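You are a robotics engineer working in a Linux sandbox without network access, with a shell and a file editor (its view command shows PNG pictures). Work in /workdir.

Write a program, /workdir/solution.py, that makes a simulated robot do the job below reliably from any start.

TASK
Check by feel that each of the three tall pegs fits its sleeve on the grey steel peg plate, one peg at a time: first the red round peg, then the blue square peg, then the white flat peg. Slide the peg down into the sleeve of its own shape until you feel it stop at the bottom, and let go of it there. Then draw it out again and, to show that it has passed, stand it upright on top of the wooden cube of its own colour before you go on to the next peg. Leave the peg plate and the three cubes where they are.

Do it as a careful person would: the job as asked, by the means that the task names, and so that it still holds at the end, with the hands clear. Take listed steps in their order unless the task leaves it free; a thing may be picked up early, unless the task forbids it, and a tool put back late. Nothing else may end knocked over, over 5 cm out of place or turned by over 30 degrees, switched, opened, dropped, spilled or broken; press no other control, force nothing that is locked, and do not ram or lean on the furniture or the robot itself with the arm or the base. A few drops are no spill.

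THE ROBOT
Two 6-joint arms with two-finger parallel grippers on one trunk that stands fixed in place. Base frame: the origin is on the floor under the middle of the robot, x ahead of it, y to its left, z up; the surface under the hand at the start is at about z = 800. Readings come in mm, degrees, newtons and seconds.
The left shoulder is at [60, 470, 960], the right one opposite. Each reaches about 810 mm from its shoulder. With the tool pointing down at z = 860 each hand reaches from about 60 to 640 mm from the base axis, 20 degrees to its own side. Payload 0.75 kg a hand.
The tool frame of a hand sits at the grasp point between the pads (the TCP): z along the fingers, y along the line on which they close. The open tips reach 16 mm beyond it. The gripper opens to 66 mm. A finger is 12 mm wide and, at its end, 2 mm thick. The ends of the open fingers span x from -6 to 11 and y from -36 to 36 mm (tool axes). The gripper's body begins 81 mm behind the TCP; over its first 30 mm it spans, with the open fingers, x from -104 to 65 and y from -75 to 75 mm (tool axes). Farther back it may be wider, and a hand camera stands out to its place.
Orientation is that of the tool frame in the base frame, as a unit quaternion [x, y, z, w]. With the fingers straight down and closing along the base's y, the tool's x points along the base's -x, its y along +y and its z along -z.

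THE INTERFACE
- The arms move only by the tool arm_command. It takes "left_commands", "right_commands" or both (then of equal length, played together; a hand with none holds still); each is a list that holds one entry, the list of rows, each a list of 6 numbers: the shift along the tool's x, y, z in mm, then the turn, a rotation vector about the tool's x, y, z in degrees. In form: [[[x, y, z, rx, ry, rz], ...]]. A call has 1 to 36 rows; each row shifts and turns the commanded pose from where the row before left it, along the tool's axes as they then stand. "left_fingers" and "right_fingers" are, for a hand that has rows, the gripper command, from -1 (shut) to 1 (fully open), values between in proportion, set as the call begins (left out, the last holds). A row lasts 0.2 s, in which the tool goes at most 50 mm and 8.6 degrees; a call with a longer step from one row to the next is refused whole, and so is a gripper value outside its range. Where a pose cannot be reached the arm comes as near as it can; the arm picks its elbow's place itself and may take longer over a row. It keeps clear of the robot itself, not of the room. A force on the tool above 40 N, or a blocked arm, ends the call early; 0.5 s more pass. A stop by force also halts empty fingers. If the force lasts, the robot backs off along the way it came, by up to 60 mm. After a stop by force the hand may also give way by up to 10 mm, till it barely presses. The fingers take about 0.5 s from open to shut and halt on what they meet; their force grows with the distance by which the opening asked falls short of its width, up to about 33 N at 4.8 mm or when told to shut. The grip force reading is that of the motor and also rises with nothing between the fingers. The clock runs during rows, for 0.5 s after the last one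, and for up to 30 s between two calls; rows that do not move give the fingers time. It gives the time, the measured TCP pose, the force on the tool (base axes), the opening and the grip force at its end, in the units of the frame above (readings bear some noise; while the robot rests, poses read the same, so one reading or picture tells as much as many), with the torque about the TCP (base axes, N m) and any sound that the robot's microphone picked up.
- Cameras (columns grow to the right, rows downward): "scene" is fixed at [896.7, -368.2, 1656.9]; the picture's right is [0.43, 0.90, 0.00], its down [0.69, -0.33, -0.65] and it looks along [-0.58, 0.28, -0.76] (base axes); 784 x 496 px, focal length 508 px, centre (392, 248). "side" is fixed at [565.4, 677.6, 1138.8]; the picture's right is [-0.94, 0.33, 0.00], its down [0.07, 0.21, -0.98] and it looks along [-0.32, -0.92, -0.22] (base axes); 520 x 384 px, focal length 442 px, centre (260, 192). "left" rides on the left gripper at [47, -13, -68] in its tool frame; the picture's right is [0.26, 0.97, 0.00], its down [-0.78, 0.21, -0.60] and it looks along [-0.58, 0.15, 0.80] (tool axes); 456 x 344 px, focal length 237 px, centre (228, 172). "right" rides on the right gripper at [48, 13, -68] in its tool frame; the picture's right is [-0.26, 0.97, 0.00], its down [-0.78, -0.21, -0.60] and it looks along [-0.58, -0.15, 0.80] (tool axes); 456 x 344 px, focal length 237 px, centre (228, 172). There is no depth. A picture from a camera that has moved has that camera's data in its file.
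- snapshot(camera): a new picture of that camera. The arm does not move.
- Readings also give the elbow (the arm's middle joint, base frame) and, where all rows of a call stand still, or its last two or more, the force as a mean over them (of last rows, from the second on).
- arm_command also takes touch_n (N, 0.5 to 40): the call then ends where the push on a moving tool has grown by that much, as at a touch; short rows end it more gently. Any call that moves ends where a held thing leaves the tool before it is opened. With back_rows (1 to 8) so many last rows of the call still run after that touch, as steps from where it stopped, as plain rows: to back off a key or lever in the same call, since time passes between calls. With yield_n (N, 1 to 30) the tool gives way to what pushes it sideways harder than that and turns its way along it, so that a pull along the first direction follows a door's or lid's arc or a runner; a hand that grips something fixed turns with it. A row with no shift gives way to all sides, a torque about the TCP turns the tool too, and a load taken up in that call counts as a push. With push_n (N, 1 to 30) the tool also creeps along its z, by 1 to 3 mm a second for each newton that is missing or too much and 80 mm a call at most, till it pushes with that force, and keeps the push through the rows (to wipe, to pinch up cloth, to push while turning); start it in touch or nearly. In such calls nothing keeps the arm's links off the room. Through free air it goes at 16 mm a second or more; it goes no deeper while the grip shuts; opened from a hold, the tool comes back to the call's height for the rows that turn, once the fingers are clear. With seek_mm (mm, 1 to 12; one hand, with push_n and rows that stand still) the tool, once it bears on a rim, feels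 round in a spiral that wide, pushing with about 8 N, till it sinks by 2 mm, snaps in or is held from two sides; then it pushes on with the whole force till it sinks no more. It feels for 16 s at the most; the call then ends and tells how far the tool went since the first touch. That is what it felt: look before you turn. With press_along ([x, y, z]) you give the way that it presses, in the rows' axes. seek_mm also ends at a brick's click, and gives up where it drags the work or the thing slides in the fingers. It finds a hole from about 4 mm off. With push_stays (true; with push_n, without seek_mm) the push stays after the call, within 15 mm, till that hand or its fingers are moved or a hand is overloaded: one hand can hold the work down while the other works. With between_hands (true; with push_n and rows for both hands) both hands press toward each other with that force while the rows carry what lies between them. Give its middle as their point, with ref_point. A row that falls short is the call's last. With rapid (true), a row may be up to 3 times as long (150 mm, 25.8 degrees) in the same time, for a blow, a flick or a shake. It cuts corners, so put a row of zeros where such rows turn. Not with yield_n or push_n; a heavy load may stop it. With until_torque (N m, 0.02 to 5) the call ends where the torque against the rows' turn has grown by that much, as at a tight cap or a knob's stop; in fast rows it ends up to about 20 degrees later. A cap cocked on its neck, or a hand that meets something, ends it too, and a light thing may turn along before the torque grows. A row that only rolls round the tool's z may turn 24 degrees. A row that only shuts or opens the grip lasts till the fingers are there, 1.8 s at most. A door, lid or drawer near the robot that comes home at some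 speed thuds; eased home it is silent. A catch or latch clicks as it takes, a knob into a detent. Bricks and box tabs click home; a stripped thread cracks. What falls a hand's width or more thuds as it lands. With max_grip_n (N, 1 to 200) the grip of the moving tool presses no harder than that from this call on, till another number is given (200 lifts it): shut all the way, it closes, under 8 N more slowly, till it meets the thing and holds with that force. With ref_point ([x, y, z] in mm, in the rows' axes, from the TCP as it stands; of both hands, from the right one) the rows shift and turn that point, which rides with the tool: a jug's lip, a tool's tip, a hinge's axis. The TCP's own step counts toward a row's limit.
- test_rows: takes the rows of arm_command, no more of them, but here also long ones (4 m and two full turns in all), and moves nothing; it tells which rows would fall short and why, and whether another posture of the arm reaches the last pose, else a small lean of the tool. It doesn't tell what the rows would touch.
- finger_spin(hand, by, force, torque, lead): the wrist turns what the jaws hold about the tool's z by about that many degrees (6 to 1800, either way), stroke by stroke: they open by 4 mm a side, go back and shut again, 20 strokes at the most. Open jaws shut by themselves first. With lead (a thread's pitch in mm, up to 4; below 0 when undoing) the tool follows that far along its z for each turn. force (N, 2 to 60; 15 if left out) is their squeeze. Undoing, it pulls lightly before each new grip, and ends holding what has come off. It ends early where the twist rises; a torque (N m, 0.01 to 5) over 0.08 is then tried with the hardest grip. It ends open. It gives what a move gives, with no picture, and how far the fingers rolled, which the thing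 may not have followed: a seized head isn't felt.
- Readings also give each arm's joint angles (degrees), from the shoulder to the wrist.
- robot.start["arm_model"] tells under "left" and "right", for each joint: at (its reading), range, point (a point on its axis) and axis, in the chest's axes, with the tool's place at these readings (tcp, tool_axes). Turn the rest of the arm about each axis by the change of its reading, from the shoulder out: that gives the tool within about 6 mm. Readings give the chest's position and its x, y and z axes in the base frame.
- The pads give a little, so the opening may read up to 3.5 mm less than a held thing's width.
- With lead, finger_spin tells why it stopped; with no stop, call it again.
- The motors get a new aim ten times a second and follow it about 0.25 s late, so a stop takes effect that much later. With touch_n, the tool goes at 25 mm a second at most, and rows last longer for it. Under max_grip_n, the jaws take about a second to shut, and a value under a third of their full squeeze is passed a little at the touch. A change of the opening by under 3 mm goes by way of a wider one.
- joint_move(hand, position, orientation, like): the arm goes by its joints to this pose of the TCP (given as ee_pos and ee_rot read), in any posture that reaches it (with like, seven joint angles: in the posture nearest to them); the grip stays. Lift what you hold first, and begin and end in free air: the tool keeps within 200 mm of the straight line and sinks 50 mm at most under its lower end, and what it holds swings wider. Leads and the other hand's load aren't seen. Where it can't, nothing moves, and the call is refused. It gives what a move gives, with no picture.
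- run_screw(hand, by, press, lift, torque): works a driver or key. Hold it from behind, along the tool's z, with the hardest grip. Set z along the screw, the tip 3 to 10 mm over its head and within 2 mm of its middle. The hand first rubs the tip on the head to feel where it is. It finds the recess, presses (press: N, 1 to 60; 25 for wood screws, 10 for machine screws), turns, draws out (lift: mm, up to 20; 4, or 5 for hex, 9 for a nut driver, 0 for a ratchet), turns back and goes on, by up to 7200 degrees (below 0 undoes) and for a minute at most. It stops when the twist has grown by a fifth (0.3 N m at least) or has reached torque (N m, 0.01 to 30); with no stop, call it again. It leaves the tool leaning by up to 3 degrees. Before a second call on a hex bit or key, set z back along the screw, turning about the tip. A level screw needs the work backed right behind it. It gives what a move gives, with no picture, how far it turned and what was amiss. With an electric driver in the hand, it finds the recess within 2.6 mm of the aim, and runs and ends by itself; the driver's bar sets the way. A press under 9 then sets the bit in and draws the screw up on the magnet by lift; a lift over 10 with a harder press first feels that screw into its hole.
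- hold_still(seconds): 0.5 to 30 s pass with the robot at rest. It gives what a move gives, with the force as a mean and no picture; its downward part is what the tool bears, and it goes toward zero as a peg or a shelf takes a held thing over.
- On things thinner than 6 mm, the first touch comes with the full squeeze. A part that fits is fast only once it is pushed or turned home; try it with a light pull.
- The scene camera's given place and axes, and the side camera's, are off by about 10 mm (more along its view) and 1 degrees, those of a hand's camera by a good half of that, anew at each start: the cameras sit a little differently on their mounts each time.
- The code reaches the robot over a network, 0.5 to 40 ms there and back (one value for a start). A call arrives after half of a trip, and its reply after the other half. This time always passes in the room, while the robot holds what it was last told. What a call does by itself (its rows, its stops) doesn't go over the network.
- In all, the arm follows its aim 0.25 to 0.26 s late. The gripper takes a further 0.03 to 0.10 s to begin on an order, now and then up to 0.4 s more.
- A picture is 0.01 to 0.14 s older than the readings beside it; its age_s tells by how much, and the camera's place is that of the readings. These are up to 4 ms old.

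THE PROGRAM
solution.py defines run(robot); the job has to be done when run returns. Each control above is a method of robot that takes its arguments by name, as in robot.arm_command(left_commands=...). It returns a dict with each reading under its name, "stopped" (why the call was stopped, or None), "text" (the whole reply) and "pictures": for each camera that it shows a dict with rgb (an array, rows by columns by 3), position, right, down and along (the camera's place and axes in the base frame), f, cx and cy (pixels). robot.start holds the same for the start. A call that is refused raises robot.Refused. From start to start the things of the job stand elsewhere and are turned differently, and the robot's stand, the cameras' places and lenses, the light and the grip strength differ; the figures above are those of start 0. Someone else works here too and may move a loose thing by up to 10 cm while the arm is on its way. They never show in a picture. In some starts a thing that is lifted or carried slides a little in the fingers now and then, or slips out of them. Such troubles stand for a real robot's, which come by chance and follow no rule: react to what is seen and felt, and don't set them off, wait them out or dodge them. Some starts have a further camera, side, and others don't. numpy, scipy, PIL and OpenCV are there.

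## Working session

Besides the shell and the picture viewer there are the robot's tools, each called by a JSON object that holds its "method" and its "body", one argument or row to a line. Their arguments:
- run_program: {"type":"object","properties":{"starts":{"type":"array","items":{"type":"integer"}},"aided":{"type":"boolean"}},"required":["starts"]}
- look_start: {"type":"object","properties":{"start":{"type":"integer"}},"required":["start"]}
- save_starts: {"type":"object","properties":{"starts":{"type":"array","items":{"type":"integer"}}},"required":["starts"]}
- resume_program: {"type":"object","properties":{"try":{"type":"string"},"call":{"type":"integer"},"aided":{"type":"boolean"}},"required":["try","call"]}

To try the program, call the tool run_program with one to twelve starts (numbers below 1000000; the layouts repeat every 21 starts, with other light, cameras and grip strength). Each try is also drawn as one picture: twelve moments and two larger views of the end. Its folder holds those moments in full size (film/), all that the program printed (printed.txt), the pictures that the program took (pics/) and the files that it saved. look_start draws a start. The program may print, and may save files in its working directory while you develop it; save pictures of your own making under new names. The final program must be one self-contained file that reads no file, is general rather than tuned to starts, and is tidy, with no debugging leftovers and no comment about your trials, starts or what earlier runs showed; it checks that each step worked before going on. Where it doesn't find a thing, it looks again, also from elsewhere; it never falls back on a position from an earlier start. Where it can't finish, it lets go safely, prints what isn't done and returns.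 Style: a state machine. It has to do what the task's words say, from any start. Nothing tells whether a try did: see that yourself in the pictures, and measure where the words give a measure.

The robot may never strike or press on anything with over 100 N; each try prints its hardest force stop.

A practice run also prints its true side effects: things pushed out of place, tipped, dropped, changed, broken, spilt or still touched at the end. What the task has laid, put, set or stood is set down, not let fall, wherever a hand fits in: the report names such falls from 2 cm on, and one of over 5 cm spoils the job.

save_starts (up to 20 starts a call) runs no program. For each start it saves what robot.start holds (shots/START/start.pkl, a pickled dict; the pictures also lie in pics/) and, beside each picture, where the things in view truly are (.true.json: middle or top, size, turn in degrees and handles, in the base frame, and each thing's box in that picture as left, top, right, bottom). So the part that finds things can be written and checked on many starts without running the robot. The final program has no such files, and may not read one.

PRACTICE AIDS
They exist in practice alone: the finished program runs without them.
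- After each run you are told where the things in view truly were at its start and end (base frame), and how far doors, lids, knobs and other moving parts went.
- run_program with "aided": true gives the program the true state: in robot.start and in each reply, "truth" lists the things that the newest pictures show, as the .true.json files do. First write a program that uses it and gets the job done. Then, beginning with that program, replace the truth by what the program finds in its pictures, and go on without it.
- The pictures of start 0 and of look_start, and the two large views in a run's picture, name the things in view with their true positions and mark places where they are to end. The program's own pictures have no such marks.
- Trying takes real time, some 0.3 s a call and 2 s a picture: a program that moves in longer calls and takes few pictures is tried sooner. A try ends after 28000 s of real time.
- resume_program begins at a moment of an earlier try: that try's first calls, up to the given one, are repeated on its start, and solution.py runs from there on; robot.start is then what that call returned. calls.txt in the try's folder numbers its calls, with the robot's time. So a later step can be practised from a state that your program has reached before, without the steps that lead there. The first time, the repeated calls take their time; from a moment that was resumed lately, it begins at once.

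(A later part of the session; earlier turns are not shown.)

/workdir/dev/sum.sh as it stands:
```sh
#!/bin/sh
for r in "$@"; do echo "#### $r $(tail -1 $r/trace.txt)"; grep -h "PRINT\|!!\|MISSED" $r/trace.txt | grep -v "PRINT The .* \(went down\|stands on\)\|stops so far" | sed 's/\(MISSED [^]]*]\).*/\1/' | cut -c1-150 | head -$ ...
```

{"method": "run_program", "body": {
  "starts": [44,45,46,47,48,49,50,51,52,53,54,55],
  "aided": true
}}

```text
start 44: the program ran to its end; ended at 424 s after 283 calls; force stops 0; side effects: none; picture: runs/013_start44/film.png
truly, at the start (base frame, mm): red round peg middle [230.0, 107.0, 837.0], turned 98.0 degrees; round sleeve top [260.0, -36.0, 813.0], turned 0.0 degrees; red wooden block middle [383.0, 136.0, 822.0], turned 119.0 degrees; blue square peg middle [401.0, -120.0, 837.0], turned -136.0 degrees; square sleeve top [330.0, -36.0, 813.0], turned 0.0 degrees; blue wooden block middle [591.0, -9.0, 822.0], turned -76.0 degrees; white flat peg middle [486.0, -97.0, 837.0], turned 82.0 degrees; flat sleeve top [400.0, -36.0, 813.0], turned 0.0 degrees; white wooden block middle [600.0, -98.0, 822.0], turned -1.0 degrees; peg plate middle [330.0, -36.0, 819.0], turned 0.0 degrees
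truly, at the end (base frame, mm): red round peg middle [385.0, 136.0, 882.0], turned 129.0 degrees; round sleeve top [260.0, -36.0, 813.0], turned 0.0 degrees; red wooden block middle [383.0, 136.0, 822.0], turned 119.0 degrees; blue square peg middle [592.0, -9.0, 882.0], turned -47.0 degrees; square sleeve top [330.0, -36.0, 813.0], turned 0.0 degrees; blue wooden block middle [591.0, -9.0, 822.0], turned -76.0 degrees; white flat peg middle [598.0, -100.0, 882.0], turned 29.0 degrees; flat sleeve top [400.0, -36.0, 813.0], turned 0.0 degrees; white wooden block middle [600.0, -98.0, 822.0], turned -1.0 degrees; upper clamp knob middle [289.0, -645.0, 1109.0], turned to 0.0 degrees (shut 0.0, open 180.0); peg plate middle [330.0, -36.0, 819.0], turned 0.0 degrees
truly, parts that move: upper clamp knob turns from 0 (shut) to 180 (open) degrees: 0 at the start, 0 to 0 on the way, 0 at the end
The red peg stopped 26 mm above its seat.
The red peg stopped 26 mm above its seat.
The red peg went down to the bottom of its sleeve.
The red peg stands on the red cube.
The blue peg went down to the bottom of its sleeve.
The blue peg stands on the blue cube.
The white peg went down to the bottom of its sleeve.
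The white peg stands on the white cube.

start 45: the program ran to its end; ended at 439 s after 284 calls; force stops 0; side effects: none; picture: runs/013_start45/film.png
truly, at the start (base frame, mm): red round peg middle [297.0, 278.0, 837.0], turned -136.0 degrees; round sleeve top [310.0, 143.0, 813.0], turned 0.0 degrees; red wooden block middle [434.0, 274.0, 822.0], turned -159.0 degrees; blue square peg middle [412.0, 40.0, 837.0], turned 66.0 degrees; square sleeve top [380.0, 143.0, 813.0], turned 0.0 degrees; blue wooden block middle [554.0, 26.0, 822.0], turned -96.0 degrees; white flat peg middle [597.0, -53.0, 837.0], turned 109.0 degrees; flat sleeve top [450.0, 143.0, 813.0], turned 0.0 degrees; white wooden block middle [590.0, 96.0, 822.0], turned 65.0 degrees; peg plate middle [380.0, 143.0, 819.0], turned 0.0 degrees
truly, at the end (base frame, mm): red round peg middle [436.0, 274.0, 882.0], turned -142.0 degrees; round sleeve top [310.0, 143.0, 813.0], turned 0.0 degrees; red wooden block middle [434.0, 274.0, 822.0], turned -159.0 degrees; blue square peg middle [553.0, 27.0, 882.0], turned 52.0 degrees; square sleeve top [380.0, 143.0, 813.0], turned 0.0 degrees; blue wooden block middle [554.0, 26.0, 822.0], turned -96.0 degrees; white flat peg middle [589.0, 97.0, 882.0], turned 125.0 degrees; flat sleeve top [450.0, 143.0, 813.0], turned 0.0 degrees; white wooden block middle [590.0, 96.0, 822.0], turned 65.0 degrees; peg plate middle [380.0, 143.0, 819.0], turned 0.0 degrees
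The red peg went down to the bottom of its sleeve.
The red peg stands on the red cube.
The blue peg went down to the bottom of its sleeve.
The blue peg stands on the blue cube.
The white peg went down to the bottom of its sleeve.
The white peg stands on the white cube.

start 46: the program ran to its end; ended at 367 s after 239 calls; force stops 0; side effects: none; picture: runs/013_start46/film.png
truly, at the start (base frame, mm): red round peg middle [334.0, 325.0, 837.0], turned 167.0 degrees; round sleeve top [260.0, 147.0, 813.0], turned 0.0 degrees; red wooden block middle [524.0, 292.0, 822.0], turned -34.0 degrees; blue square peg middle [288.0, -46.0, 837.0], turned 49.0 degrees; square sleeve top [330.0, 147.0, 813.0], turned 0.0 degrees; blue wooden block middle [537.0, 201.0, 822.0], turned 27.0 degrees; white flat peg middle [462.0, 47.0, 837.0], turned -158.0 degrees; flat sleeve top [400.0, 147.0, 813.0], turned 0.0 degrees; white wooden block middle [544.0, 3.0, 822.0], turned 178.0 degrees; peg plate middle [330.0, 147.0, 819.0], turned 0.0 degrees
truly, at the end (base frame, mm): red round peg middle [524.0, 291.0, 882.0], turned 66.0 degrees; round sleeve top [260.0, 147.0, 813.0], turned 0.0 degrees; red wooden block middle [524.0, 292.0, 822.0], turned -34.0 degrees; blue square peg middle [537.0, 201.0, 882.0], turned 102.0 degrees; square sleeve top [330.0, 147.0, 813.0], turned 0.0 degrees; blue wooden block middle [537.0, 201.0, 822.0], turned 27.0 degrees; white flat peg middle [543.0, 5.0, 882.0], turned 134.0 degrees; flat sleeve top [400.0, 147.0, 813.0], turned 0.0 degrees; white wooden block middle [544.0, 3.0, 822.0], turned 178.0 degrees; peg plate middle [330.0, 147.0, 819.0], turned 0.0 degrees; upper clamp knob middle [289.0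, -695.0, 1109.0], turned to 0.0 degrees (shut 0.0, open 180.0)
truly, parts that move: upper clamp knob turns from 0 (shut) to 180 (open) degrees: 0 at the start, 0 to 0 on the way, 0 at the end
The red peg went down to the bottom of its sleeve.
The red peg stands on the red cube.
The blue peg went down to the bottom of its sleeve.
The blue peg stands on the blue cube.
The white peg went down to the bottom of its sleeve.
The white peg stands on the white cube.

start 47: the program ran to its end; ended at 380 s after 243 calls; force stops 0; side effects: none; picture: runs/013_start47/film.png
truly, at the start (base frame, mm): red round peg middle [220.0, 206.0, 837.0], turned -173.0 degrees; round sleeve top [260.0, 66.0, 813.0], turned 0.0 degrees; red wooden block middle [633.0, 201.0, 822.0], turned 39.0 degrees; blue square peg middle [322.0, -143.0, 837.0], turned -139.0 degrees; square sleeve top [330.0, 66.0, 813.0], turned 0.0 degrees; blue wooden block middle [410.0, 207.0, 822.0], turned 58.0 degrees; white flat peg middle [428.0, -175.0, 837.0], turned -80.0 degrees; flat sleeve top [400.0, 66.0, 813.0], turned 0.0 degrees; white wooden block middle [578.0, -136.0, 822.0], turned -98.0 degrees; peg plate middle [330.0, 66.0, 819.0], turned 0.0 degrees
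truly, at the end (base frame, mm): red round peg middle [635.0, 201.0, 882.0], turned 60.0 degrees; round sleeve top [260.0, 67.0, 813.0], turned 0.0 degrees; red wooden block middle [633.0, 201.0, 822.0], turned 39.0 degrees; blue square peg middle [410.0, 207.0, 882.0], turned 164.0 degrees; square sleeve top [330.0, 67.0, 813.0], turned 0.0 degrees; blue wooden block middle [410.0, 207.0, 822.0], turned 58.0 degrees; white flat peg middle [579.0, -137.0, 882.0], turned -84.0 degrees; flat sleeve top [400.0, 67.0, 813.0], turned 0.0 degrees; white wooden block middle [578.0, -136.0, 822.0], turned -98.0 degrees; upper clamp knob middle [289.0, -645.0, 1109.0], turned to 0.0 degrees (shut 0.0, open 180.0); peg plate middle [330.0, 67.0, 819.0], turned 0.0 degrees
truly, parts that move: upper clamp knob turns from 0 (shut) to 180 (open) degrees: 0 at the start, 0 to 0 on the way, 0 at the end
The red peg went down to the bottom of its sleeve.
The red peg stands on the red cube.
The blue peg went down to the bottom of its sleeve.
The blue peg stands on the blue cube.
The white peg went down to the bottom of its sleeve.
The white peg stands on the white cube.

start 48: the program ran to its end; ended at 363 s after 246 calls; force stops 0; side effects: none; picture: runs/013_start48/film.png
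truly, at the start (base frame, mm): red round peg middle [214.0, 164.0, 837.0], turned -127.0 degrees; round sleeve top [300.0, -50.0, 813.0], turned 0.0 degrees; red wooden block middle [567.0, 183.0, 822.0], turned -40.0 degrees; blue square peg middle [402.0, -174.0, 837.0], turned 171.0 degrees; square sleeve top [370.0, -50.0, 813.0], turned 0.0 degrees; blue wooden block middle [542.0, -15.0, 822.0], turned 102.0 degrees; white flat peg middle [444.0, -290.0, 837.0], turned 94.0 degrees; flat sleeve top [440.0, -50.0, 813.0], turned 0.0 degrees; white wooden block middle [614.0, -165.0, 822.0], turned 154.0 degrees; peg plate middle [370.0, -50.0, 819.0], turned 0.0 degrees
truly, at the end (base frame, mm): red round peg middle [566.0, 184.0, 882.0], turned -171.0 degrees; round sleeve top [300.0, -50.0, 813.0], turned 0.0 degrees; red wooden block middle [567.0, 183.0, 822.0], turned -40.0 degrees; blue square peg middle [540.0, -16.0, 882.0], turned -139.0 degrees; square sleeve top [370.0, -50.0, 813.0], turned 0.0 degrees; blue wooden block middle [542.0, -15.0, 822.0], turned 102.0 degrees; white flat peg middle [613.0, -166.0, 882.0], turned 34.0 degrees; flat sleeve top [440.0, -50.0, 813.0], turned 0.0 degrees; white wooden block middle [614.0, -165.0, 822.0], turned 154.0 degrees; peg plate middle [370.0, -50.0, 819.0], turned 0.0 degrees
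The red peg went down to the bottom of its sleeve.
The red peg stands on the red cube.
The blue peg went down to the bottom of its sleeve.
The blue peg stands on the blue cube.
The white peg went down to the bottom of its sleeve.
The white peg stands on the white cube.

start 49: the program ran to its end; ended at 403 s after 261 calls; force stops 0; side effects: none; picture: runs/013_start49/film.png
truly, at the start (base frame, mm): red round peg middle [344.0, 96.0, 837.0], turned -15.0 degrees; round sleeve top [310.0, -38.0, 813.0], turned 0.0 degrees; red wooden block middle [660.0, 105.0, 822.0], turned 178.0 degrees; blue square peg middle [379.0, -174.0, 837.0], turned 3.0 degrees; square sleeve top [380.0, -38.0, 813.0], turned 0.0 degrees; blue wooden block middle [626.0, -78.0, 822.0], turned -124.0 degrees; white flat peg middle [440.0, -221.0, 837.0], turned 116.0 degrees; flat sleeve top [450.0, -38.0, 813.0], turned 0.0 degrees; white wooden block middle [589.0, -219.0, 822.0], turned 125.0 degrees; peg plate middle [380.0, -38.0, 819.0], turned 0.0 degrees; upper clamp knob middle [339.0, -695.0, 1109.0], turned to 0.0 degrees (shut 0.0, open 180.0)
truly, at the end (base frame, mm): red round peg middle [659.0, 105.0, 882.0], turned -86.0 degrees; round sleeve top [310.0, -39.0, 813.0], turned 0.0 degrees; red wooden block middle [660.0, 105.0, 822.0], turned 178.0 degrees; blue square peg middle [627.0, -78.0, 882.0], turned 116.0 degrees; square sleeve top [380.0, -39.0, 813.0], turned 0.0 degrees; blue wooden block middle [626.0, -78.0, 822.0], turned -124.0 degrees; white flat peg middle [588.0, -220.0, 882.0], turned 19.0 degrees; flat sleeve top [450.0, -38.0, 813.0], turned 0.0 degrees; white wooden block middle [589.0, -219.0, 822.0],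 turned 125.0 degrees; upper clamp knob middle [339.0, -695.0, 1109.0], turned to 0.0 degrees (shut 0.0, open 180.0); peg plate middle [380.0, -39.0, 819.0], turned 0.0 degrees
truly, parts that move: upper clamp knob turns from 0 (shut) to 180 (open) degrees: 0 at the start, 0 to 0 on the way, 0 at the end
The red peg stopped 26 mm above its seat.
The red peg went down to the bottom of its sleeve.
The red peg stands on the red cube.
The blue peg went down to the bottom of its sleeve.
The blue peg stands on the blue cube.
The white peg went down to the bottom of its sleeve.
The white peg stands on the white cube.

start 50: the program ran to its end; ended at 441 s after 279 calls; force stops 0; side effects: none; picture: runs/013_start50/film.png
truly, at the start (base frame, mm): red round peg middle [317.0, 247.0, 837.0], turned 45.0 degrees; round sleeve top [260.0, 162.0, 813.0], turned 0.0 degrees; red wooden block middle [424.0, 373.0, 822.0], turned 81.0 degrees; blue square peg middle [278.0, -75.0, 837.0], turned 18.0 degrees; square sleeve top [330.0, 162.0, 813.0], turned 0.0 degrees; blue wooden block middle [518.0, 81.0, 822.0], turned -150.0 degrees; white flat peg middle [415.0, -148.0, 837.0], turned 158.0 degrees; flat sleeve top [400.0, 162.0, 813.0], turned 0.0 degrees; white wooden block middle [492.0, -26.0, 822.0], turned 79.0 degrees; peg plate middle [330.0, 162.0, 819.0], turned 0.0 degrees
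truly, at the end (base frame, mm): red round peg middle [424.0, 372.0, 882.0], turned -56.0 degrees; round sleeve top [260.0, 162.0, 813.0], turned 0.0 degrees; red wooden block middle [424.0, 373.0, 822.0], turned 81.0 degrees; blue square peg middle [517.0, 81.0, 882.0], turned 45.0 degrees; square sleeve top [330.0, 162.0, 813.0], turned 0.0 degrees; blue wooden block middle [518.0, 81.0, 822.0], turned -150.0 degrees; white flat peg middle [490.0, -25.0, 882.0], turned -41.0 degrees; flat sleeve top [400.0, 162.0, 813.0], turned 0.0 degrees; white wooden block middle [492.0, -26.0, 822.0], turned 79.0 degrees; upper clamp knob middle [289.0, -645.0, 1109.0], turned to 0.0 degrees (shut 0.0, open 180.0); peg plate middle [330.0, 162.0, 819.0], turned 0.0 degrees
truly, parts that move: upper clamp knob turns from 0 (shut) to 180 (open) degrees: 0 at the start, 0 to 0 on the way, 0 at the end
The red peg went down to the bottom of its sleeve.
The red peg stands on the red cube.
The blue peg went down to the bottom of its sleeve.
The blue peg stands on the blue cube.
The white peg went down to the bottom of its sleeve.
The white peg stands on the white cube.

start 51: the program ran to its end; ended at 383 s after 246 calls; force stops 0; side effects: none; picture: runs/013_start51/film.png
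truly, at the start (base frame, mm): red round peg middle [343.0, 420.0, 837.0], turned 132.0 degrees; round sleeve top [310.0, 210.0, 813.0], turned 0.0 degrees; red wooden block middle [417.0, 374.0, 822.0], turned 46.0 degrees; blue square peg middle [332.0, 131.0, 837.0], turned -99.0 degrees; square sleeve top [380.0, 210.0, 813.0], turned 0.0 degrees; blue wooden block middle [491.0, 112.0, 822.0], turned 131.0 degrees; white flat peg middle [444.0, -10.0, 837.0], turned 70.0 degrees; flat sleeve top [450.0, 210.0, 813.0], turned 0.0 degrees; white wooden block middle [585.0, 43.0, 822.0], turned -177.0 degrees; peg plate middle [380.0, 210.0, 819.0], turned 0.0 degrees
truly, at the end (base frame, mm): red round peg middle [419.0, 375.0, 882.0], turned -96.0 degrees; round sleeve top [310.0, 210.0, 813.0], turned 0.0 degrees; red wooden block middle [418.0, 374.0, 822.0], turned 46.0 degrees; blue square peg middle [489.0, 114.0, 882.0], turned 56.0 degrees; square sleeve top [380.0, 210.0, 813.0], turned 0.0 degrees; blue wooden block middle [491.0, 112.0, 822.0], turned 131.0 degrees; white flat peg middle [583.0, 44.0, 882.0], turned -43.0 degrees; flat sleeve top [450.0, 210.0, 813.0], turned 0.0 degrees; white wooden block middle [585.0, 43.0, 822.0], turned -177.0 degrees; peg plate middle [380.0, 210.0, 819.0], turned 0.0 degrees; upper clamp knob middle [339.0, -645.0, 1109.0], turned to 0.0 degrees (shut 0.0, open 180.0)
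truly, parts that move: upper clamp knob turns from 0 (shut) to 180 (open) degrees: 0 at the start, 0 to 0 on the way, 0 at the end
The red peg went down to the bottom of its sleeve.
The red peg stands on the red cube.
The blue peg went down to the bottom of its sleeve.
The blue peg stands on the blue cube.
The white peg went down to the bottom of its sleeve.
The white peg stands on the white cube.

start 52: the program ran to its end; ended at 441 s after 273 calls; force stops 0; side effects: none; picture: runs/013_start52/film.png
truly, at the start (base frame, mm): red round peg middle [264.0, 253.0, 837.0], turned 26.0 degrees; round sleeve top [260.0, 111.0, 813.0], turned 0.0 degrees; red wooden block middle [570.0, 305.0, 822.0], turned -106.0 degrees; blue square peg middle [432.0, -99.0, 837.0], turned -75.0 degrees; square sleeve top [330.0, 111.0, 813.0], turned 0.0 degrees; blue wooden block middle [545.0, 236.0, 822.0], turned -71.0 degrees; white flat peg middle [511.0, -88.0, 837.0], turned 20.0 degrees; flat sleeve top [400.0, 111.0, 813.0], turned 0.0 degrees; white wooden block middle [490.0, 37.0, 822.0], turned -36.0 degrees; peg plate middle [330.0, 111.0, 819.0], turned 0.0 degrees
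truly, at the end (base frame, mm): red round peg middle [568.0, 305.0, 882.0], turned 130.0 degrees; round sleeve top [260.0, 111.0, 813.0], turned 0.0 degrees; red wooden block middle [570.0, 305.0, 822.0], turned -106.0 degrees; blue square peg middle [547.0, 236.0, 882.0], turned 109.0 degrees; square sleeve top [330.0, 111.0, 813.0], turned 0.0 degrees; blue wooden block middle [545.0, 236.0, 822.0], turned -71.0 degrees; white flat peg middle [490.0, 36.0, 882.0], turned 130.0 degrees; flat sleeve top [400.0, 111.0, 813.0], turned 0.0 degrees; white wooden block middle [490.0, 37.0, 822.0], turned -35.0 degrees; peg plate middle [330.0, 111.0, 819.0], turned 0.0 degrees; upper clamp knob middle [289.0, -695.0, 1109.0], turned to 0.0 degrees (shut 0.0, open 180.0)
truly, parts that move: upper clamp knob turns from 0 (shut) to 180 (open) degrees: 0 at the start, 0 to 0 on the way, 0 at the end
The red peg went down to the bottom of its sleeve.
The red peg stands on the red cube.
The blue peg went down to the bottom of its sleeve.
The blue peg stands on the blue cube.
The white peg went down to the bottom of its sleeve.
The white peg stands on the white cube.

start 53: the program ran to its end; ended at 517 s after 342 calls; force stops 0; side effects: none; picture: runs/013_start53/film.png
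truly, at the start (base frame, mm): red round peg middle [260.0, 151.0, 837.0], turned 119.0 degrees; round sleeve top [325.0, 0.0, 813.0], turned 0.0 degrees; red wooden block middle [630.0, 194.0, 822.0], turned -61.0 degrees; blue square peg middle [397.0, -222.0, 837.0], turned -180.0 degrees; square sleeve top [395.0, 0.0, 813.0], turned 0.0 degrees; blue wooden block middle [602.0, 12.0, 822.0], turned 24.0 degrees; white flat peg middle [559.0, -251.0, 837.0], turned 22.0 degrees; flat sleeve top [465.0, 0.0, 813.0], turned 0.0 degrees; white wooden block middle [411.0, -103.0, 822.0], turned -62.0 degrees; peg plate middle [395.0, 0.0, 819.0], turned 0.0 degrees
truly, at the end (base frame, mm): red round peg middle [632.0, 193.0, 882.0], turned 23.0 degrees; round sleeve top [325.0, 0.0, 813.0], turned 0.0 degrees; red wooden block middle [630.0, 194.0, 822.0], turned -61.0 degrees; blue square peg middle [603.0, 11.0, 882.0], turned -112.0 degrees; square sleeve top [395.0, 0.0, 813.0], turned 0.0 degrees; blue wooden block middle [602.0, 12.0, 822.0], turned 24.0 degrees; white flat peg middle [409.0, -102.0, 882.0], turned -3.0 degrees; flat sleeve top [465.0, 0.0, 813.0], turned 0.0 degrees; white wooden block middle [411.0, -103.0, 822.0], turned -62.0 degrees; upper clamp knob middle [289.0, -745.0, 1109.0], turned to 0.0 degrees (shut 0.0, open 180.0); peg plate middle [395.0, 0.0, 819.0], turned 0.0 degrees
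truly, parts that move: upper clamp knob turns from 0 (shut) to 180 (open) degrees: 0 at the start, 0 to 0 on the way, 0 at the end
The red peg stopped 25 mm above its seat.
The red peg stopped 26 mm above its seat.
The red peg went down to the bottom of its sleeve.
The red peg stands on the red cube.
The blue peg stopped 26 mm above its seat.
The blue peg stopped 23 mm above its seat.
The blue peg stopped 25 mm above its seat.
The blue peg went down to the bottom of its sleeve.
The blue peg stands on the blue cube.
The white peg went down to the bottom of its sleeve.
The white peg stands on the white cube.

start 54: the program ran to its end; ended at 386 s after 247 calls; force stops 0; side effects: none; picture: runs/013_start54/film.png
truly, at the start (base frame, mm): red round peg middle [342.0, 231.0, 837.0], turned -130.0 degrees; round sleeve top [313.0, 50.0, 813.0], turned 0.0 degrees; red wooden block middle [672.0, 120.0, 822.0], turned 89.0 degrees; blue square peg middle [265.0, -91.0, 837.0], turned -78.0 degrees; square sleeve top [383.0, 50.0, 813.0], turned 0.0 degrees; blue wooden block middle [433.0, 143.0, 822.0], turned 36.0 degrees; white flat peg middle [479.0, -76.0, 837.0], turned -13.0 degrees; flat sleeve top [453.0, 50.0, 813.0], turned 0.0 degrees; white wooden block middle [611.0, -56.0, 822.0], turned 70.0 degrees; peg plate middle [383.0, 50.0, 819.0], turned 0.0 degrees
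truly, at the end (base frame, mm): red round peg middle [673.0, 119.0, 882.0], turned -172.0 degrees; round sleeve top [313.0, 50.0, 813.0], turned 0.0 degrees; red wooden block middle [672.0, 120.0, 822.0], turned 89.0 degrees; blue square peg middle [432.0, 143.0, 882.0], turned 6.0 degrees; square sleeve top [383.0, 50.0, 813.0], turned 0.0 degrees; blue wooden block middle [433.0, 142.0, 822.0], turned 36.0 degrees; white flat peg middle [613.0, -56.0, 882.0], turned -35.0 degrees; flat sleeve top [453.0, 50.0, 813.0], turned 0.0 degrees; white wooden block middle [611.0, -56.0, 822.0], turned 70.0 degrees; peg plate middle [383.0, 50.0, 819.0], turned 0.0 degrees
The red peg went down to the bottom of its sleeve.
The red peg stands on the red cube.
The blue peg went down to the bottom of its sleeve.
The blue peg stands on the blue cube.
The white peg went down to the bottom of its sleeve.
The white peg stands on the white cube.

start 55: the program ran to its end; ended at 476 s after 325 calls; force stops 0; side effects: none; picture: runs/013_start55/film.png
truly, at the start (base frame, mm): red round peg middle [392.0, 65.0, 837.0], turned 114.0 degrees; round sleeve top [260.0, -102.0, 813.0], turned 0.0 degrees; red wooden block middle [596.0, 80.0, 822.0], turned -79.0 degrees; blue square peg middle [293.0, -392.0, 837.0], turned 1.0 degrees; square sleeve top [330.0, -102.0, 813.0], turned 0.0 degrees; blue wooden block middle [605.0, -57.0, 822.0], turned -144.0 degrees; white flat peg middle [421.0, -243.0, 837.0], turned 78.0 degrees; flat sleeve top [400.0, -102.0, 813.0], turned 0.0 degrees; white wooden block middle [364.0, -225.0, 822.0], turned 28.0 degrees; peg plate middle [330.0, -102.0, 819.0], turned 0.0 degrees; upper clamp knob middle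 [289.0, -695.0, 1109.0], turned to 0.0 degrees (shut 0.0, open 180.0)
truly, at the end (base frame, mm): red round peg middle [596.0, 80.0, 882.0], turned 22.0 degrees; round sleeve top [261.0, -105.0, 813.0], turned 1.0 degrees; red wooden block middle [596.0, 80.0, 822.0], turned -79.0 degrees; blue square peg middle [606.0, -56.0, 882.0], turned -68.0 degrees; square sleeve top [331.0, -104.0, 813.0], turned 1.0 degrees; blue wooden block middle [605.0, -57.0, 822.0], turned -144.0 degrees; white flat peg middle [365.0, -224.0, 882.0], turned 28.0 degrees; flat sleeve top [401.0, -103.0, 813.0], turned 1.0 degrees; white wooden block middle [364.0, -225.0, 822.0], turned 28.0 degrees; peg plate middle [331.0, -104.0, 819.0], turned 1.0 degrees; upper clamp knob middle [289.0, -695.0, 1109.0], turned to 0.0 degrees (shut 0.0, open 180.0)
truly, parts that move: upper clamp knob turns from 0 (shut) to 180 (open) degrees: 0 at the start, 0 to 0 on the way, 0 at the end
The red peg stopped 27 mm above its seat.
The red peg stopped 27 mm above its seat.
The red peg stopped 27 mm above its seat.
The red peg stopped 27 mm above its seat.
The red peg went down to the bottom of its sleeve.
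The red peg stands on the red cube.
The blue peg went down to the bottom of its sleeve.
The blue peg stands on the blue cube.
The white peg went down to the bottom of its sleeve.
The white peg stands on the white cube.
```

```bash
cd /workdir && N=4 dev/sum.sh runs/013* | cut -c1-120 | grep -v "stopped 2" ; sed -n 1,110p runs/013_start55/trace.txt | cut -c1-200
```

```text
#### runs/013_start44 end calls 284 cpu 114
#### runs/013_start45 end calls 285 cpu 119
#### runs/013_start46 end calls 240 cpu 106
#### runs/013_start47 end calls 244 cpu 95
#### runs/013_start48 end calls 247 cpu 92
#### runs/013_start49 end calls 262 cpu 109
#### runs/013_start50 end calls 280 cpu 124
#### runs/013_start51 end calls 247 cpu 106
#### runs/013_start52 end calls 274 cpu 112
   look#17 1s MISSED ['plate']
#### runs/013_start53 end calls 343 cpu 126
#### runs/013_start54 end calls 248 cpu 108
#### runs/013_start55 end calls 326 cpu 122
== SURVEY call 0 cpu 1 [('red peg', 'plate')]
     1 r to [ 340. -340. 1070.] err [-0.8 -0.8 -0.3] [-0.3  -0.19  0.25  0.34 -0.05 -0.22] F [12.9, 8.3, 6.3] w 66.0
     2 l to [ 340.  340. 1070.] err [-1.4  4.   3.9] [ 1.06 -1.18  0.47 -0.75 -0.27  1.07] F [11.2, -5.9, 7.0] w 66.0
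   look#0 29s  plate [-1.6 -0.5 -0.5] ['0.52/0.61', '0.35/0.57', '0.53/0.70'] | red cube [0.4 2.9 0. ] ['1.05/1.14', '1.05/1.14', '-0.23/0.63'] | blue cube [ 1.2  1.4 -0. ] ['1.05/1.14', '1.05/1.14', 
== PLAN call 5 cpu 30 [('red peg', 'plate')]
   plan left tilt 23 w 21 base plate cost 0.9 seat [ 260.6 -103.9  850.4]
== APPROACH call 5 cpu 32 [('red peg', 'plate')]
     7 l to [368.4  67.1 905.7] err [-1.4  0.3  1.2] [-0.09 -0.27  0.16 -0.16  0.13 -0.12] F [2.3, -2.0, 5.8] w 49.0
   look#1 2s  red peg [-3.   2.1 -0. ] ['1.11/1.13']
     10 l to [367.4  67.8 905.8] err [-1.   0.5 -0.2] [-0.15 -0.13  0.29  0.3  -0.05 -0.14] F [0.8, -1.1, 4.9] w 49.0
     11 l to [387.3  68.2 857.7] err [-2.3  0.4  1.1] [-0.26 -0.29  0.3   0.19  0.22  0.18] F [-5.3, 7.8, 3.6] w 49.0
   look#2 1s  red peg [-2.7  1.5 -0.1] ['0.71/0.78']
     14 l to [389.6  68.1 850.3] err [-1.2 -1.2  1.1] [-0.24 -0.04 -0.14  0.12  0.25 -0.3 ] F [-8.0, 11.9, 2.6] w 49.0
     15 l to [389.6  68.1 850.3] err [-0.6 -1.5  1.1] [-0.1  -0.04 -0.17 -0.17  0.03 -0.03] F [-2.8, 4.6, 3.1] w 49.0
     16 l to [389.7  68.1 850.3] err [-0.6 -0.7 -0. ] [-0.07  0.   -0.   -0.07 -0.05 -0.11] F [-7.1, 10.3, 1.9] w 49.0
== GRASP call 16 cpu 36 [('red peg', 'plate')]
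== LIFT call 17 cpu 36 [('red peg', 'plate')]
     18 l to [389.9  67.2 892.2] err [-0.5 -0.4  0.9] [ 0.07 -0.24  0.2  -0.38 -0.32  0.25] F [0.4, 0.1, -9.0] w 19.8
   look#3 1s  plate [-1.9  0.1 -0.5] ['0.36/0.42'] | red peg [-3.2  2.4 -0.3] ['0.60/0.67']
== PLAN call 20 cpu 37 [('red peg', 'plate')]
   plan left tilt 23 w 21 base plate cost 0.9 seat [ 257.3 -100.8  850.5]
== CARRY call 20 cpu 37 [('red peg', 'plate')]
     21 l to [ 257.5 -102.   936.3] err [ 0.9 -0.4  0.3] [-0.14  0.15 -0.34  0.76  0.19 -0.55] F [1.0, -3.3, 5.2] w 19.8
   look#4 1s  plate [-2.3 -0.2 -0.6] ['0.57/0.79'] | red peg [-3.1  0.8  0.5] ['0.42/0.67', '0.44/0.67', '0.45/0.67'] | blue peg [ 2.8 -3.7 -0. ] ['0.35/0.42']
== ALIGN call 23 cpu 38 [('red peg', 'plate')]
     24 l to [ 256.1 -103.5  908.1] err [ 0.5 -0.1 -0.4] [-0.07  0.25 -0.45  0.45  0.45 -0.35] F [0.3, -2.0, 5.6] w 19.8
   look#5 1s  plate [-2.4 -0.2 -0.6] ['0.49/0.73'] | red peg [-2.3  0.6  1.1] ['0.41/0.66', '0.41/0.66', '0.41/0.66'] | blue peg [ 2.8 -3.7 -0. ] ['0.34/0.42']
     27 l to [ 255.6 -103.3  897.1] err [1.7 0.2 0.3] [ 0.08  0.13 -0.34  0.3   0.32 -0.1 ] F [3.5, -6.2, 3.6] w 19.8
   look#6 1s  plate [-2.4 -0.4 -0.6] ['0.46/0.71'] | red peg [-2.9  0.8  1.3] ['0.39/0.66', '0.39/0.66', '0.36/0.66'] | blue peg [ 2.9 -3.9 -0. ] ['0.34/0.42']
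== LOWER call 29 cpu 41 [('red peg', 'plate')]
     30 l to [ 255.5 -103.5  895.6] err [ 0.1  1.6 -4.4] [ 0.01  0.12  0.56  0.21 -0.39  0.07] F [5.0, -13.1, 2.1] w 19.8
     31 l to [ 255.4 -104.1  893.6] err [0.8 0.3 1. ] [ 0.01 -0.05 -0.12  0.28  0.18  0.04] F [-5.3, 16.3, -2.8] w 19.8
     32 l to [ 255.1 -104.1  891.6] err [ 0.3 -1.4  3. ] [-0.08 -0.2  -0.05  0.3  -0.32  0.01] F [2.9, -5.6, 4.4] w 19.8
     33 l to [ 255.  -103.4  889.6] err [-0.2 -0.1  0.5] [-0.05 -0.05  0.    0.14  0.   -0.37] F [-4.2, 13.0, 2.6] w 19.8
     34 l to [ 255.1 -103.4  887.6] err [-0.3 -0.1  2.5] [-0.07 -0.19 -0.12  0.16  0.26 -0.41] F [-2.1, 6.5, 5.7] w 19.8
     35 l to [ 255.3 -103.4  885.6] err [-0.2 -1.3  4.3] [-0.11 -0.3  -0.16  0.23 -0.01 -0.58] F [1.0, -3.4, 10.0] w 19.8
     36 l to [ 255.4 -102.9  883.6] err [ 0.4 -2.7  6.3] [-0.07 -0.45 -0.09  0.13 -0.55 -0.35] F [1.0, -7.9, 10.5] w 19.8
     37 l to [ 255.2 -102.   881.6] err [ 0.5 -3.3  8.3] [-0.12 -0.52 -0.31  0.29 -0.37 -0.58] F [5.0, -17.3, 12.2] w 19.8
PRINT The red peg stopped 27 mm above its seat.
     39 l to [ 255.3 -103.9  916.1] err [-0.1 -0.6 -1.6] [-0.06  0.46 -0.62  0.12  0.55  0.18] F [0.5, 0.6, -8.8] w 19.8
== PLAN call 39 cpu 41 [('red peg', 'plate')]
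   plan left tilt 24 w 21 base plate cost 0.9 seat [ 255.3 -102.7  850.3]
== CARRY call 39 cpu 41 [('red peg', 'plate')]
     40 l to [ 255.5 -103.5  936.1] err [-0.3 -0.6 -6.7] [-0.13  0.68 -0.05  0.33 -0.2  -0.23] F [6.3, -23.1, 0.5] w 19.8
   look#7 2s  plate [-2.6 -0.2 -0.6] ['0.57/0.78'] | red peg [-3.1  0.6  1.4] ['0.44/0.66', '0.46/0.66', '0.46/0.66'] | blue peg [ 2.9 -3.8 -0. ] ['0.34/0.42']
== ALIGN call 42 cpu 43 [('red peg', 'plate')]
     43 l to [ 255.3 -103.3  908. ] err [-0.1 -0.3  1.6] [-0.12 -0.19  0.1   0.39 -0.17 -0.45] F [5.4, -19.4, 1.1] w 19.8
   look#8 1s  plate [-2.5 -0.  -0.6] ['0.49/0.72'] | red peg [-2.7  0.2  1.6] ['0.41/0.66', '0.43/0.66', '0.44/0.66'] | blue peg [ 3.  -3.5 -0. ] ['0.34/0.42']
     46 l to [ 255.1 -103.1  896.9] err [ 0.4 -0.9  4.1] [-0.05 -0.24 -0.27  0.25  0.14 -0.24] F [2.4, -8.5, 4.5] w 19.8
   look#9 1s  plate [-2.6 -0.2 -0.6] ['0.45/0.71'] | red peg [-2.9  0.4  1.1] ['0.37/0.66', '0.36/0.66', '0.35/0.66'] | blue peg [ 3.  -3.7 -0. ] ['0.34/0.42']
== LOWER call 48 cpu 46 [('red peg', 'plate')]
     49 l to [ 255.5 -103.2  897.2] err [ 0.4 -0.3  0.9] [ 0.07 -0.08  0.03 -0.23 -0.17  0.18] F [1.4, -6.0, 4.2] w 19.8
     50 l to [ 255.4 -103.   893.2] err [ 0.3  0.5 -0.5] [ 0.07 -0.16  0.47 -0.17 -0.54 -0.02] F [0.8, -4.1, 5.8] w 19.8
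     51 l to [ 255.4 -103.1  891.2] err [1.2 1.3 0.3] [ 0.08 -0.17  0.24  0.31 -0.02 -0.09] F [-2.5, 8.0, 2.6] w 19.8
     52 l to [ 255.  -103.6  889.2] err [0.3 0.8 0.7] [-0.04 -0.18  0.18  0.45  0.01 -0.38] F [-4.2, 18.0, 0.7] w 19.8
     53 l to [ 255.  -103.8  887.2] err [0.5 0.3 2.6] [-0.07 -0.24 -0.06  0.53  0.23 -0.36] F [-5.9, 20.2, 3.0] w 19.8
     54 l to [ 254.9 -103.7  885.2] err [ 1.5 -0.5  4.8] [ 0.1  -0.32 -0.25  0.09  0.19  0.12] F [-1.4, 4.1, 7.0] w 19.8
     55 l to [ 254.5 -103.3  883.2] err [ 2.2 -1.6  7. ] [ 0.11 -0.57  0.02  0.19 -0.53 -0.05] F [5.8, -10.8, 12.7] w 19.8
PRINT The red peg stopped 27 mm above its seat.
     57 l to [ 256.1 -103.3  915.9] err [-0.6  0.6 -2.1] [-0.07  0.07  0.2   0.14 -0.04 -0.01] F [0.6, -0.6, -9.0] w 19.8
== PLAN call 57 cpu 46 [('red peg', 'plate')]
   plan left tilt 26 w 21 base plate cost 1.1 seat [ 255.  -102.7  850.3]
== CARRY call 57 cpu 46 [('red peg', 'plate')]
     58 l to [ 255.  -103.2  935.9] err [-0.3 -0.1 -7.5] [-0.04  0.66  0.12  0.04 -0.26  0.05] F [3.1, -10.0, -0.7] w 19.8
   look#10 1s  plate [-2.7 -0.1 -0.7] ['0.56/0.77'] | red peg [-3.3  0.3  1.4] ['0.48/0.67', '0.48/0.67', '0.48/0.67'] | blue peg [ 3.  -3.6 -0. ] ['0.34/0.42']
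== ALIGN call 60 cpu 48 [('red peg', 'plate')]
     61 l to [ 255.  -102.9  907.8] err [ 0.4 -0.   3.5] [-0.02 -0.26 -0.17  0.21  0.26 -0.14] F [1.3, -5.0, 3.6] w 19.8
   look#11 1s  plate [-2.8 -0.2 -0.7] ['0.48/0.72'] | red peg [-3.6  0.4  1.3] ['0.42/0.66', '0.41/0.66', '0.42/0.66'] | blue peg [ 2.9 -3.7 -0. ] ['0.34/0.42']
     64 l to [ 255.  -103.   896.8] err [ 0.4  0.  -0.6] [ 0.08  0.17 -0.26 -0.22  0.32  0.18] F [0.2, -4.3, 5.7] w 19.8
   look#12 1s  plate [-2.9 -0.5 -0.7] ['0.43/0.70'] | red peg [-3.3  0.5  1.4] ['0.37/0.66', '0.36/0.66', '0.35/0.66'] | blue peg [ 3.  -3.9 -0. ] ['0.34/0.42']
== LOWER call 66 cpu 50 [('red peg', 'plate')]
     67 l to [ 255.  -103.9  894.4] err [ 1.3  1.1 -3.5] [ 0.14  0.18  0.32  0.01 -0.34  0.08] F [2.5, -5.8, 5.0] w 19.8
     68 l to [ 254.6 -104.2  892.4] err [ 1.6  1.4 -1.3] [ 0.18 -0.01  0.22 -0.01 -0.06  0.12] F [-6.4, 18.3, -1.5] w 19.8
     69 l to [ 254.3 -104.6  890.4] err [1.7 0.4 0. ] [ 0.15  0.04 -0.09  0.1   0.08  0.09] F [-5.6, 19.4, -0.8] w 19.8
     70 l to [ 253.9 -104.5  888.4] err [ 1.6 -0.1  1.3] [ 0.11  0.05 -0.36  0.14  0.34  0.02] F [-1.3, 4.3, 3.9] w 19.8
     71 l to [ 253.8 -104.3  886.4] err [ 2.4 -1.9  3.6] [ 0.2  -0.09 -0.3  -0.21 -0.32  0.2 ] F [0.5, -2.3, 7.2] w 19.8
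     72 l to [ 253.5 -103.4  884.4] err [ 2.4 -2.6  5.7] [ 0.13 -0.27 -0.27  0.   -0.52  0.01] F [5.4, -15.7, 9.8] w 19.8
     73 l to [ 253.5 -102.5  882.4] err [ 1.8 -3.2  7.3] [-0.01 -0.32 -0.5   0.36 -0.28 -0.35] F [6.6, -16.5, 11.6] w 19.8
PRINT The red peg stopped 27 mm above its seat.
     75 l to [ 255.1 -104.4  915.8] err [-0.3  0.3 -2.4] [-0.04  0.07  0.33  0.1  -0.36  0.02] F [-0.1, 0.0, -8.1] w 19.8
== PLAN call 75 cpu 50 [('red peg', 'plate')]
   plan left tilt 27 w 21 base plate cost 1.3 seat [ 254.7 -102.7  850.3]
== CARRY call 75 cpu 50 [('red peg', 'plate')]
     76 l to [ 254.7 -103.1  935.7] err [ 1.2 -0.8  2.1] [ 0.19 -0.13  0.01 -0.54 -0.34  0.44] F [0.4, -4.1, 5.0] w 19.8
   look#13 2s  plate [-2.7  0.2 -0.7] ['0.50/0.65'] | red peg [-2.5 -0.2  0.8] ['0.44/0.66', '0.45/0.66', '0.45/0.66'] | blue peg [ 3.1 -3.2 -0.1] ['0.34/0.42']
== ALIGN call 78 cpu 52 [('red peg', 'plate')]
     79 l to [ 254.6 -103.1  907.7] err [ 1.5  1.2 -0.3] [ 0.13 -0.07  0.13  0.18  0.03  0.01] F [2.6, -3.9, 5.5] w 19.8
   look#14 2s  plate [-2.6 -0.2 -0.7] ['0.43/0.61'] | red peg [-3.1  0.1  1.5] ['0.40/0.66', '0.38/0.66', '0.39/0.66'] | blue peg [ 3.1 -3.6 -0. ] ['0.34/0.42']
     82 l to [ 254.5 -103.2  896.6] err [ 0.9  0.9 -0.5] [ 0.09 -0.04  0.12  0.11  0.01  0.02] F [1.1, 0.0, 4.7] w 19.8
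   look#15 1s  plate [-2.6 -0.1 -0.7] ['0.42/0.59'] | red peg [-2.8 -0.1  1.3] ['0.35/0.67', '0.35/0.67', '0.34/0.67'] | blue peg [ 3.2 -3.5 -0. ] ['0.34/0.42']
== LOWER call 84 cpu 55 [('red peg', 'plate')]
     85 l to [ 253.8 -104.   894.2] err [ 0.4  1.2 -0.4] [ 0.1  -0.02 -0.01 -0.02  0.37  0.2 ] F [0.4, 1.2, 4.8] w 19.8
     86 l to [ 253.7 -104.4  892.2] err [ 0.9  0.6 -0.4] [ 0.12 -0.04  0.15 -0.12 -0.11 -0.08] F [1.7, -2.2, 5.7] w 19.8
     87 l to [ 253.5 -104.5  890.2] err [ 0.4  0.9 -1. ] [ 0.05  0.07 -0.04  0.14  0.25 -0.26] F [-1.9, 9.4, 3.2] w 19.8
     88 l to [ 253.5 -104.7  888.2] err [0.8 0.6 1. ] [ 0.07 -0.13  0.01  0.13  0.12 -0.32] F [0.7, 2.1, 7.0] w 19.8
     89 l to [ 253.4 -104.7  886.2] err [ 1.  -0.3  3.2] [ 0.03 -0.15 -0.37  0.29  0.39 -0.5 ] F [1.5, -0.6, 7.0] w 19.8
     90 l to [ 253.2 -104.3  884.2] err [ 1.5 -1.3  5.1] [ 0.08 -0.23 -0.47  0.12  0.27 -0.45] F [2.8, -6.0, 10.5] w 19.8
     91 l to [ 252.9 -103.8  882.2] err [ 1.8 -2.5  7.1] [ 0.07 -0.36 -0.46  0.01 -0.13 -0.28] F [-1.6, 3.6, 6.6] w 19.8
PRINT The red peg stopped 27 mm above its seat.
     93 l to [ 253.9 -104.9  915.6] err [-0.1 -0.5 -1.8] [-0.02  0.35 -0.38  0.03  0.31  0.21] F [0.4, -0.2, -8.6] w 19.8
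== PLAN call 93 cpu 55 [('red peg', 'plate')]
   plan left tilt 28 w 21 base plate cost 1.3 seat [ 254.6 -102.8  850.2]
== CARRY call 93 cpu 55 [('red peg', 'plate')]
     94 l to [ 254.5 -103.5  935.6] err [ 0.4  0.3 -6.5] [ 0.01  0.65 -0.08  0.17  0.05 -0.19] F [7.2, -21.5, -1.0] w 19.8
   look#16 2s  plate [-2.5 -0.1 -0.7] ['0.49/0.68'] | red peg [-3.3 -0.1  1.3] ['0.42/0.67', '0.42/0.67', '0.43/0.67'] | blue peg [ 3.2 -3.5 -0. ] ['0.35/0.42']
== ALIGN call 96 cpu 57 [('red peg', 'plate')]
     97 l to [ 254.6 -103.1  907.5] err [-0.4 -0.3  7.1] [-0.07 -0.65 -0.08  0.19  0.21 -0.41] F [0.3, -5.5, 4.7] w 19.8
   look#17 1s  plate [-2.6  0.  -0.8] ['0.44/0.64'] | red peg [-3.1 -0.3  0.3] ['0.42/0.67', '0.42/0.67', '0.42/0.67'] | blue peg [ 3.2 -3.3 -0. ] ['0.34/0.42']
     100 l to [ 254.6 -103.   896.5] err [-0.2 -0.   0.9] [-0.05 -0.16  0.15  0.1  -0.16 -0.11] F [0.3, -3.2, 4.5] w 19.8
   look#18 2s  plate [-2.6 -0.2 -0.8] ['0.41/0.59'] | red peg [-2.6 -0.   0.7] ['0.41/0.67', '0.41/0.67', '0.39/0.67'] | blue peg [ 3.2 -3.6 -0. ] ['0.34/0.42']
```

```bash
cd /workdir && cat dev/zoom.py dev/show.py | head -80; cat dev/scan.py
```

```text
import sys; sys.path.insert(0,'dev')
from show import *
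D=pickle.load(open(sys.argv[1]+'/log.pkl','rb')); ims=[]
for a in sys.argv[2:]:
    k,*n=a.split(':'); L=D['looks'][int(k.rstrip('slr'))]; w=world_of(L['after']); n=n[0].replace('_',' ') if n else L['wanted'][-1]
    c=[c for c in L['pics'] if (c[0]==k[-1] if k[-1] in 'slr' else c!='scene')][0]
    v=View(L['pics'][c]); M=inv(w.camera(c))@w.place(n)
    u=v.pixels(carry(M,SHAPES[n].solids[0].corners)); mid=(u.max(0)+u.min(0))/2; s=460/(np.ptp(u,axis=0).max()*1.15+10)
    A=np.array([[s,0,230-s*mid[0]],[0,s,230-s*mid[1]]]); im=cv2.warpAffine(v.rgb,A,(460,460),flags=cv2.INTER_CUBIC).clip(0,255)
    im=np.uint8(255*(im/255)**(0.65 if 'white' not in n else 1))
    o=Outline(v,SHAPES[n],M,w.in_the_way(c,n))
    if len(o):
      off,cl=v.edge_offsets(o,2)
      for p,a_,b in zip(o.pixels,off,cl): cv2.circle(im,tuple(np.int32(np.rint(A@[*p,1]))),1,(0,255,0) if b>.5 and abs(a_)<1 else (255,255,0) if b>.5 else (255,0,255),-1)
    cv2.putText(im,a,(5,20),0,0.6,(255,255,0),1); ims.append(im)
mont(ims,'/tmp/m.png',4)
import sys; sys.path.insert(0,'dev')
from lib import *
def world_of(v):
    w=World.__new__(World); w.missing=set(); w.letdowns=[]; w.setbacks=[]; vars(w).update(copy.deepcopy(v)); return w
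if __name__=='__main__':
  ims=[]
  for a in sys.argv[1:]:
    if 'runs' in a: D=pickle.load(open(a+'/log.pkl','rb')); continue
    k=int(a.rstrip('slra')); L=D['looks'][k]; w=world_of(L['after'])
    cams=[c for c in L['pics'] if a[-1]=='a' or (c[0]==a[-1] if a[-1] in 'slr' else c!='scene')]
    for c in cams:
        v=View(L['pics'][c]); back=inv(w.camera(c))
        im=draw(v,[(w.shape(n),back@w.place(n)) for n in (*w.anchors,*SIDES)],1.4 if c!='scene' else 0.82)
        cv2.putText(im,'%s %s'%(a,c),(5,20),0,0.6,(255,255,0),1); ims.append(im)
  mont(ims,'/tmp/m.png',min(3,len(ims)))
import sys; sys.path.insert(0,'dev')
from show import *
np.set_printoptions(precision=1)
for r in sys.argv[1:]:
    D=pickle.load(open(r+'/log.pkl','rb')); last={}; o=[]; held=set(); worst={}
    for k,L in enumerate(D['looks']):
        w=world_of(L['after']); b=world_of(L['before']); P=truths(L['truth'].values())
        for n in P:
            if n in w.holders: last.pop(n,None); continue
            if n in last and norm(P[n][:3,3]-last[n])>6: o.append('%d MOVED %s %s'%(k,n,P[n][:3,3]-last[n]))
            last[n]=P[n][:3,3]
        for n in w.holders:
            last.pop(n,None)
            d=w.part(n)-b.part(n)
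            if norm(d[:3])>3.5 or norm(d[3:5])>4: o.append('%d slid %s %s'%(k,n,d))
        errs={n:w.place(n)[:3,3]-P[n][:3,3] for n in P if n in w.anchors}
        if errs:
          mean=np.median(list(errs.values()),0)
          for n,e in errs.items():
            if norm(e-mean)>max(6,worst.get(n,(0,))[0]): worst[n]=(norm(e-mean),k,e-mean)
        if w.missing: o.append('%d missing %s'%(k,','.join(w.missing)))
    print(r[5:],' | '.join(o[:9]),*['ERR %s %d %s'%(n,*x[1:]) for n,x in worst.items()])
```

```bash
cd /workdir && export OMP_NUM_THREADS=1 && python3 dev/show.py runs/013_start55 6 9 runs/013_start53 6 && cp /tmp/m.png /tmp/m1.png; python3 dev/zoom.py runs/013_start55 3 6 9 18; python3 dev/scan.py runs/013* | cut -c1-330
```

```text
013_start44 45 slid white peg [ 1.3  0.  -4.7  0.3 -3.4 -0.3]
013_start45 20 missing red peg | 44 missing red peg
013_start46 
013_start47 
013_start48 
013_start49 
013_start50 
013_start51 
013_start52 26 missing red peg | 27 missing red peg
013_start53 
013_start54 39 slid white peg [ 0.   0.4 -4.3  2.   0.5  0.1]
013_start55 23 slid red peg [  1.3   0.1 -17.4  -0.7  -0.9  -0. ] | 30 slid blue peg [  0.4   0.1 -13.    1.    0.5  -0. ]
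```

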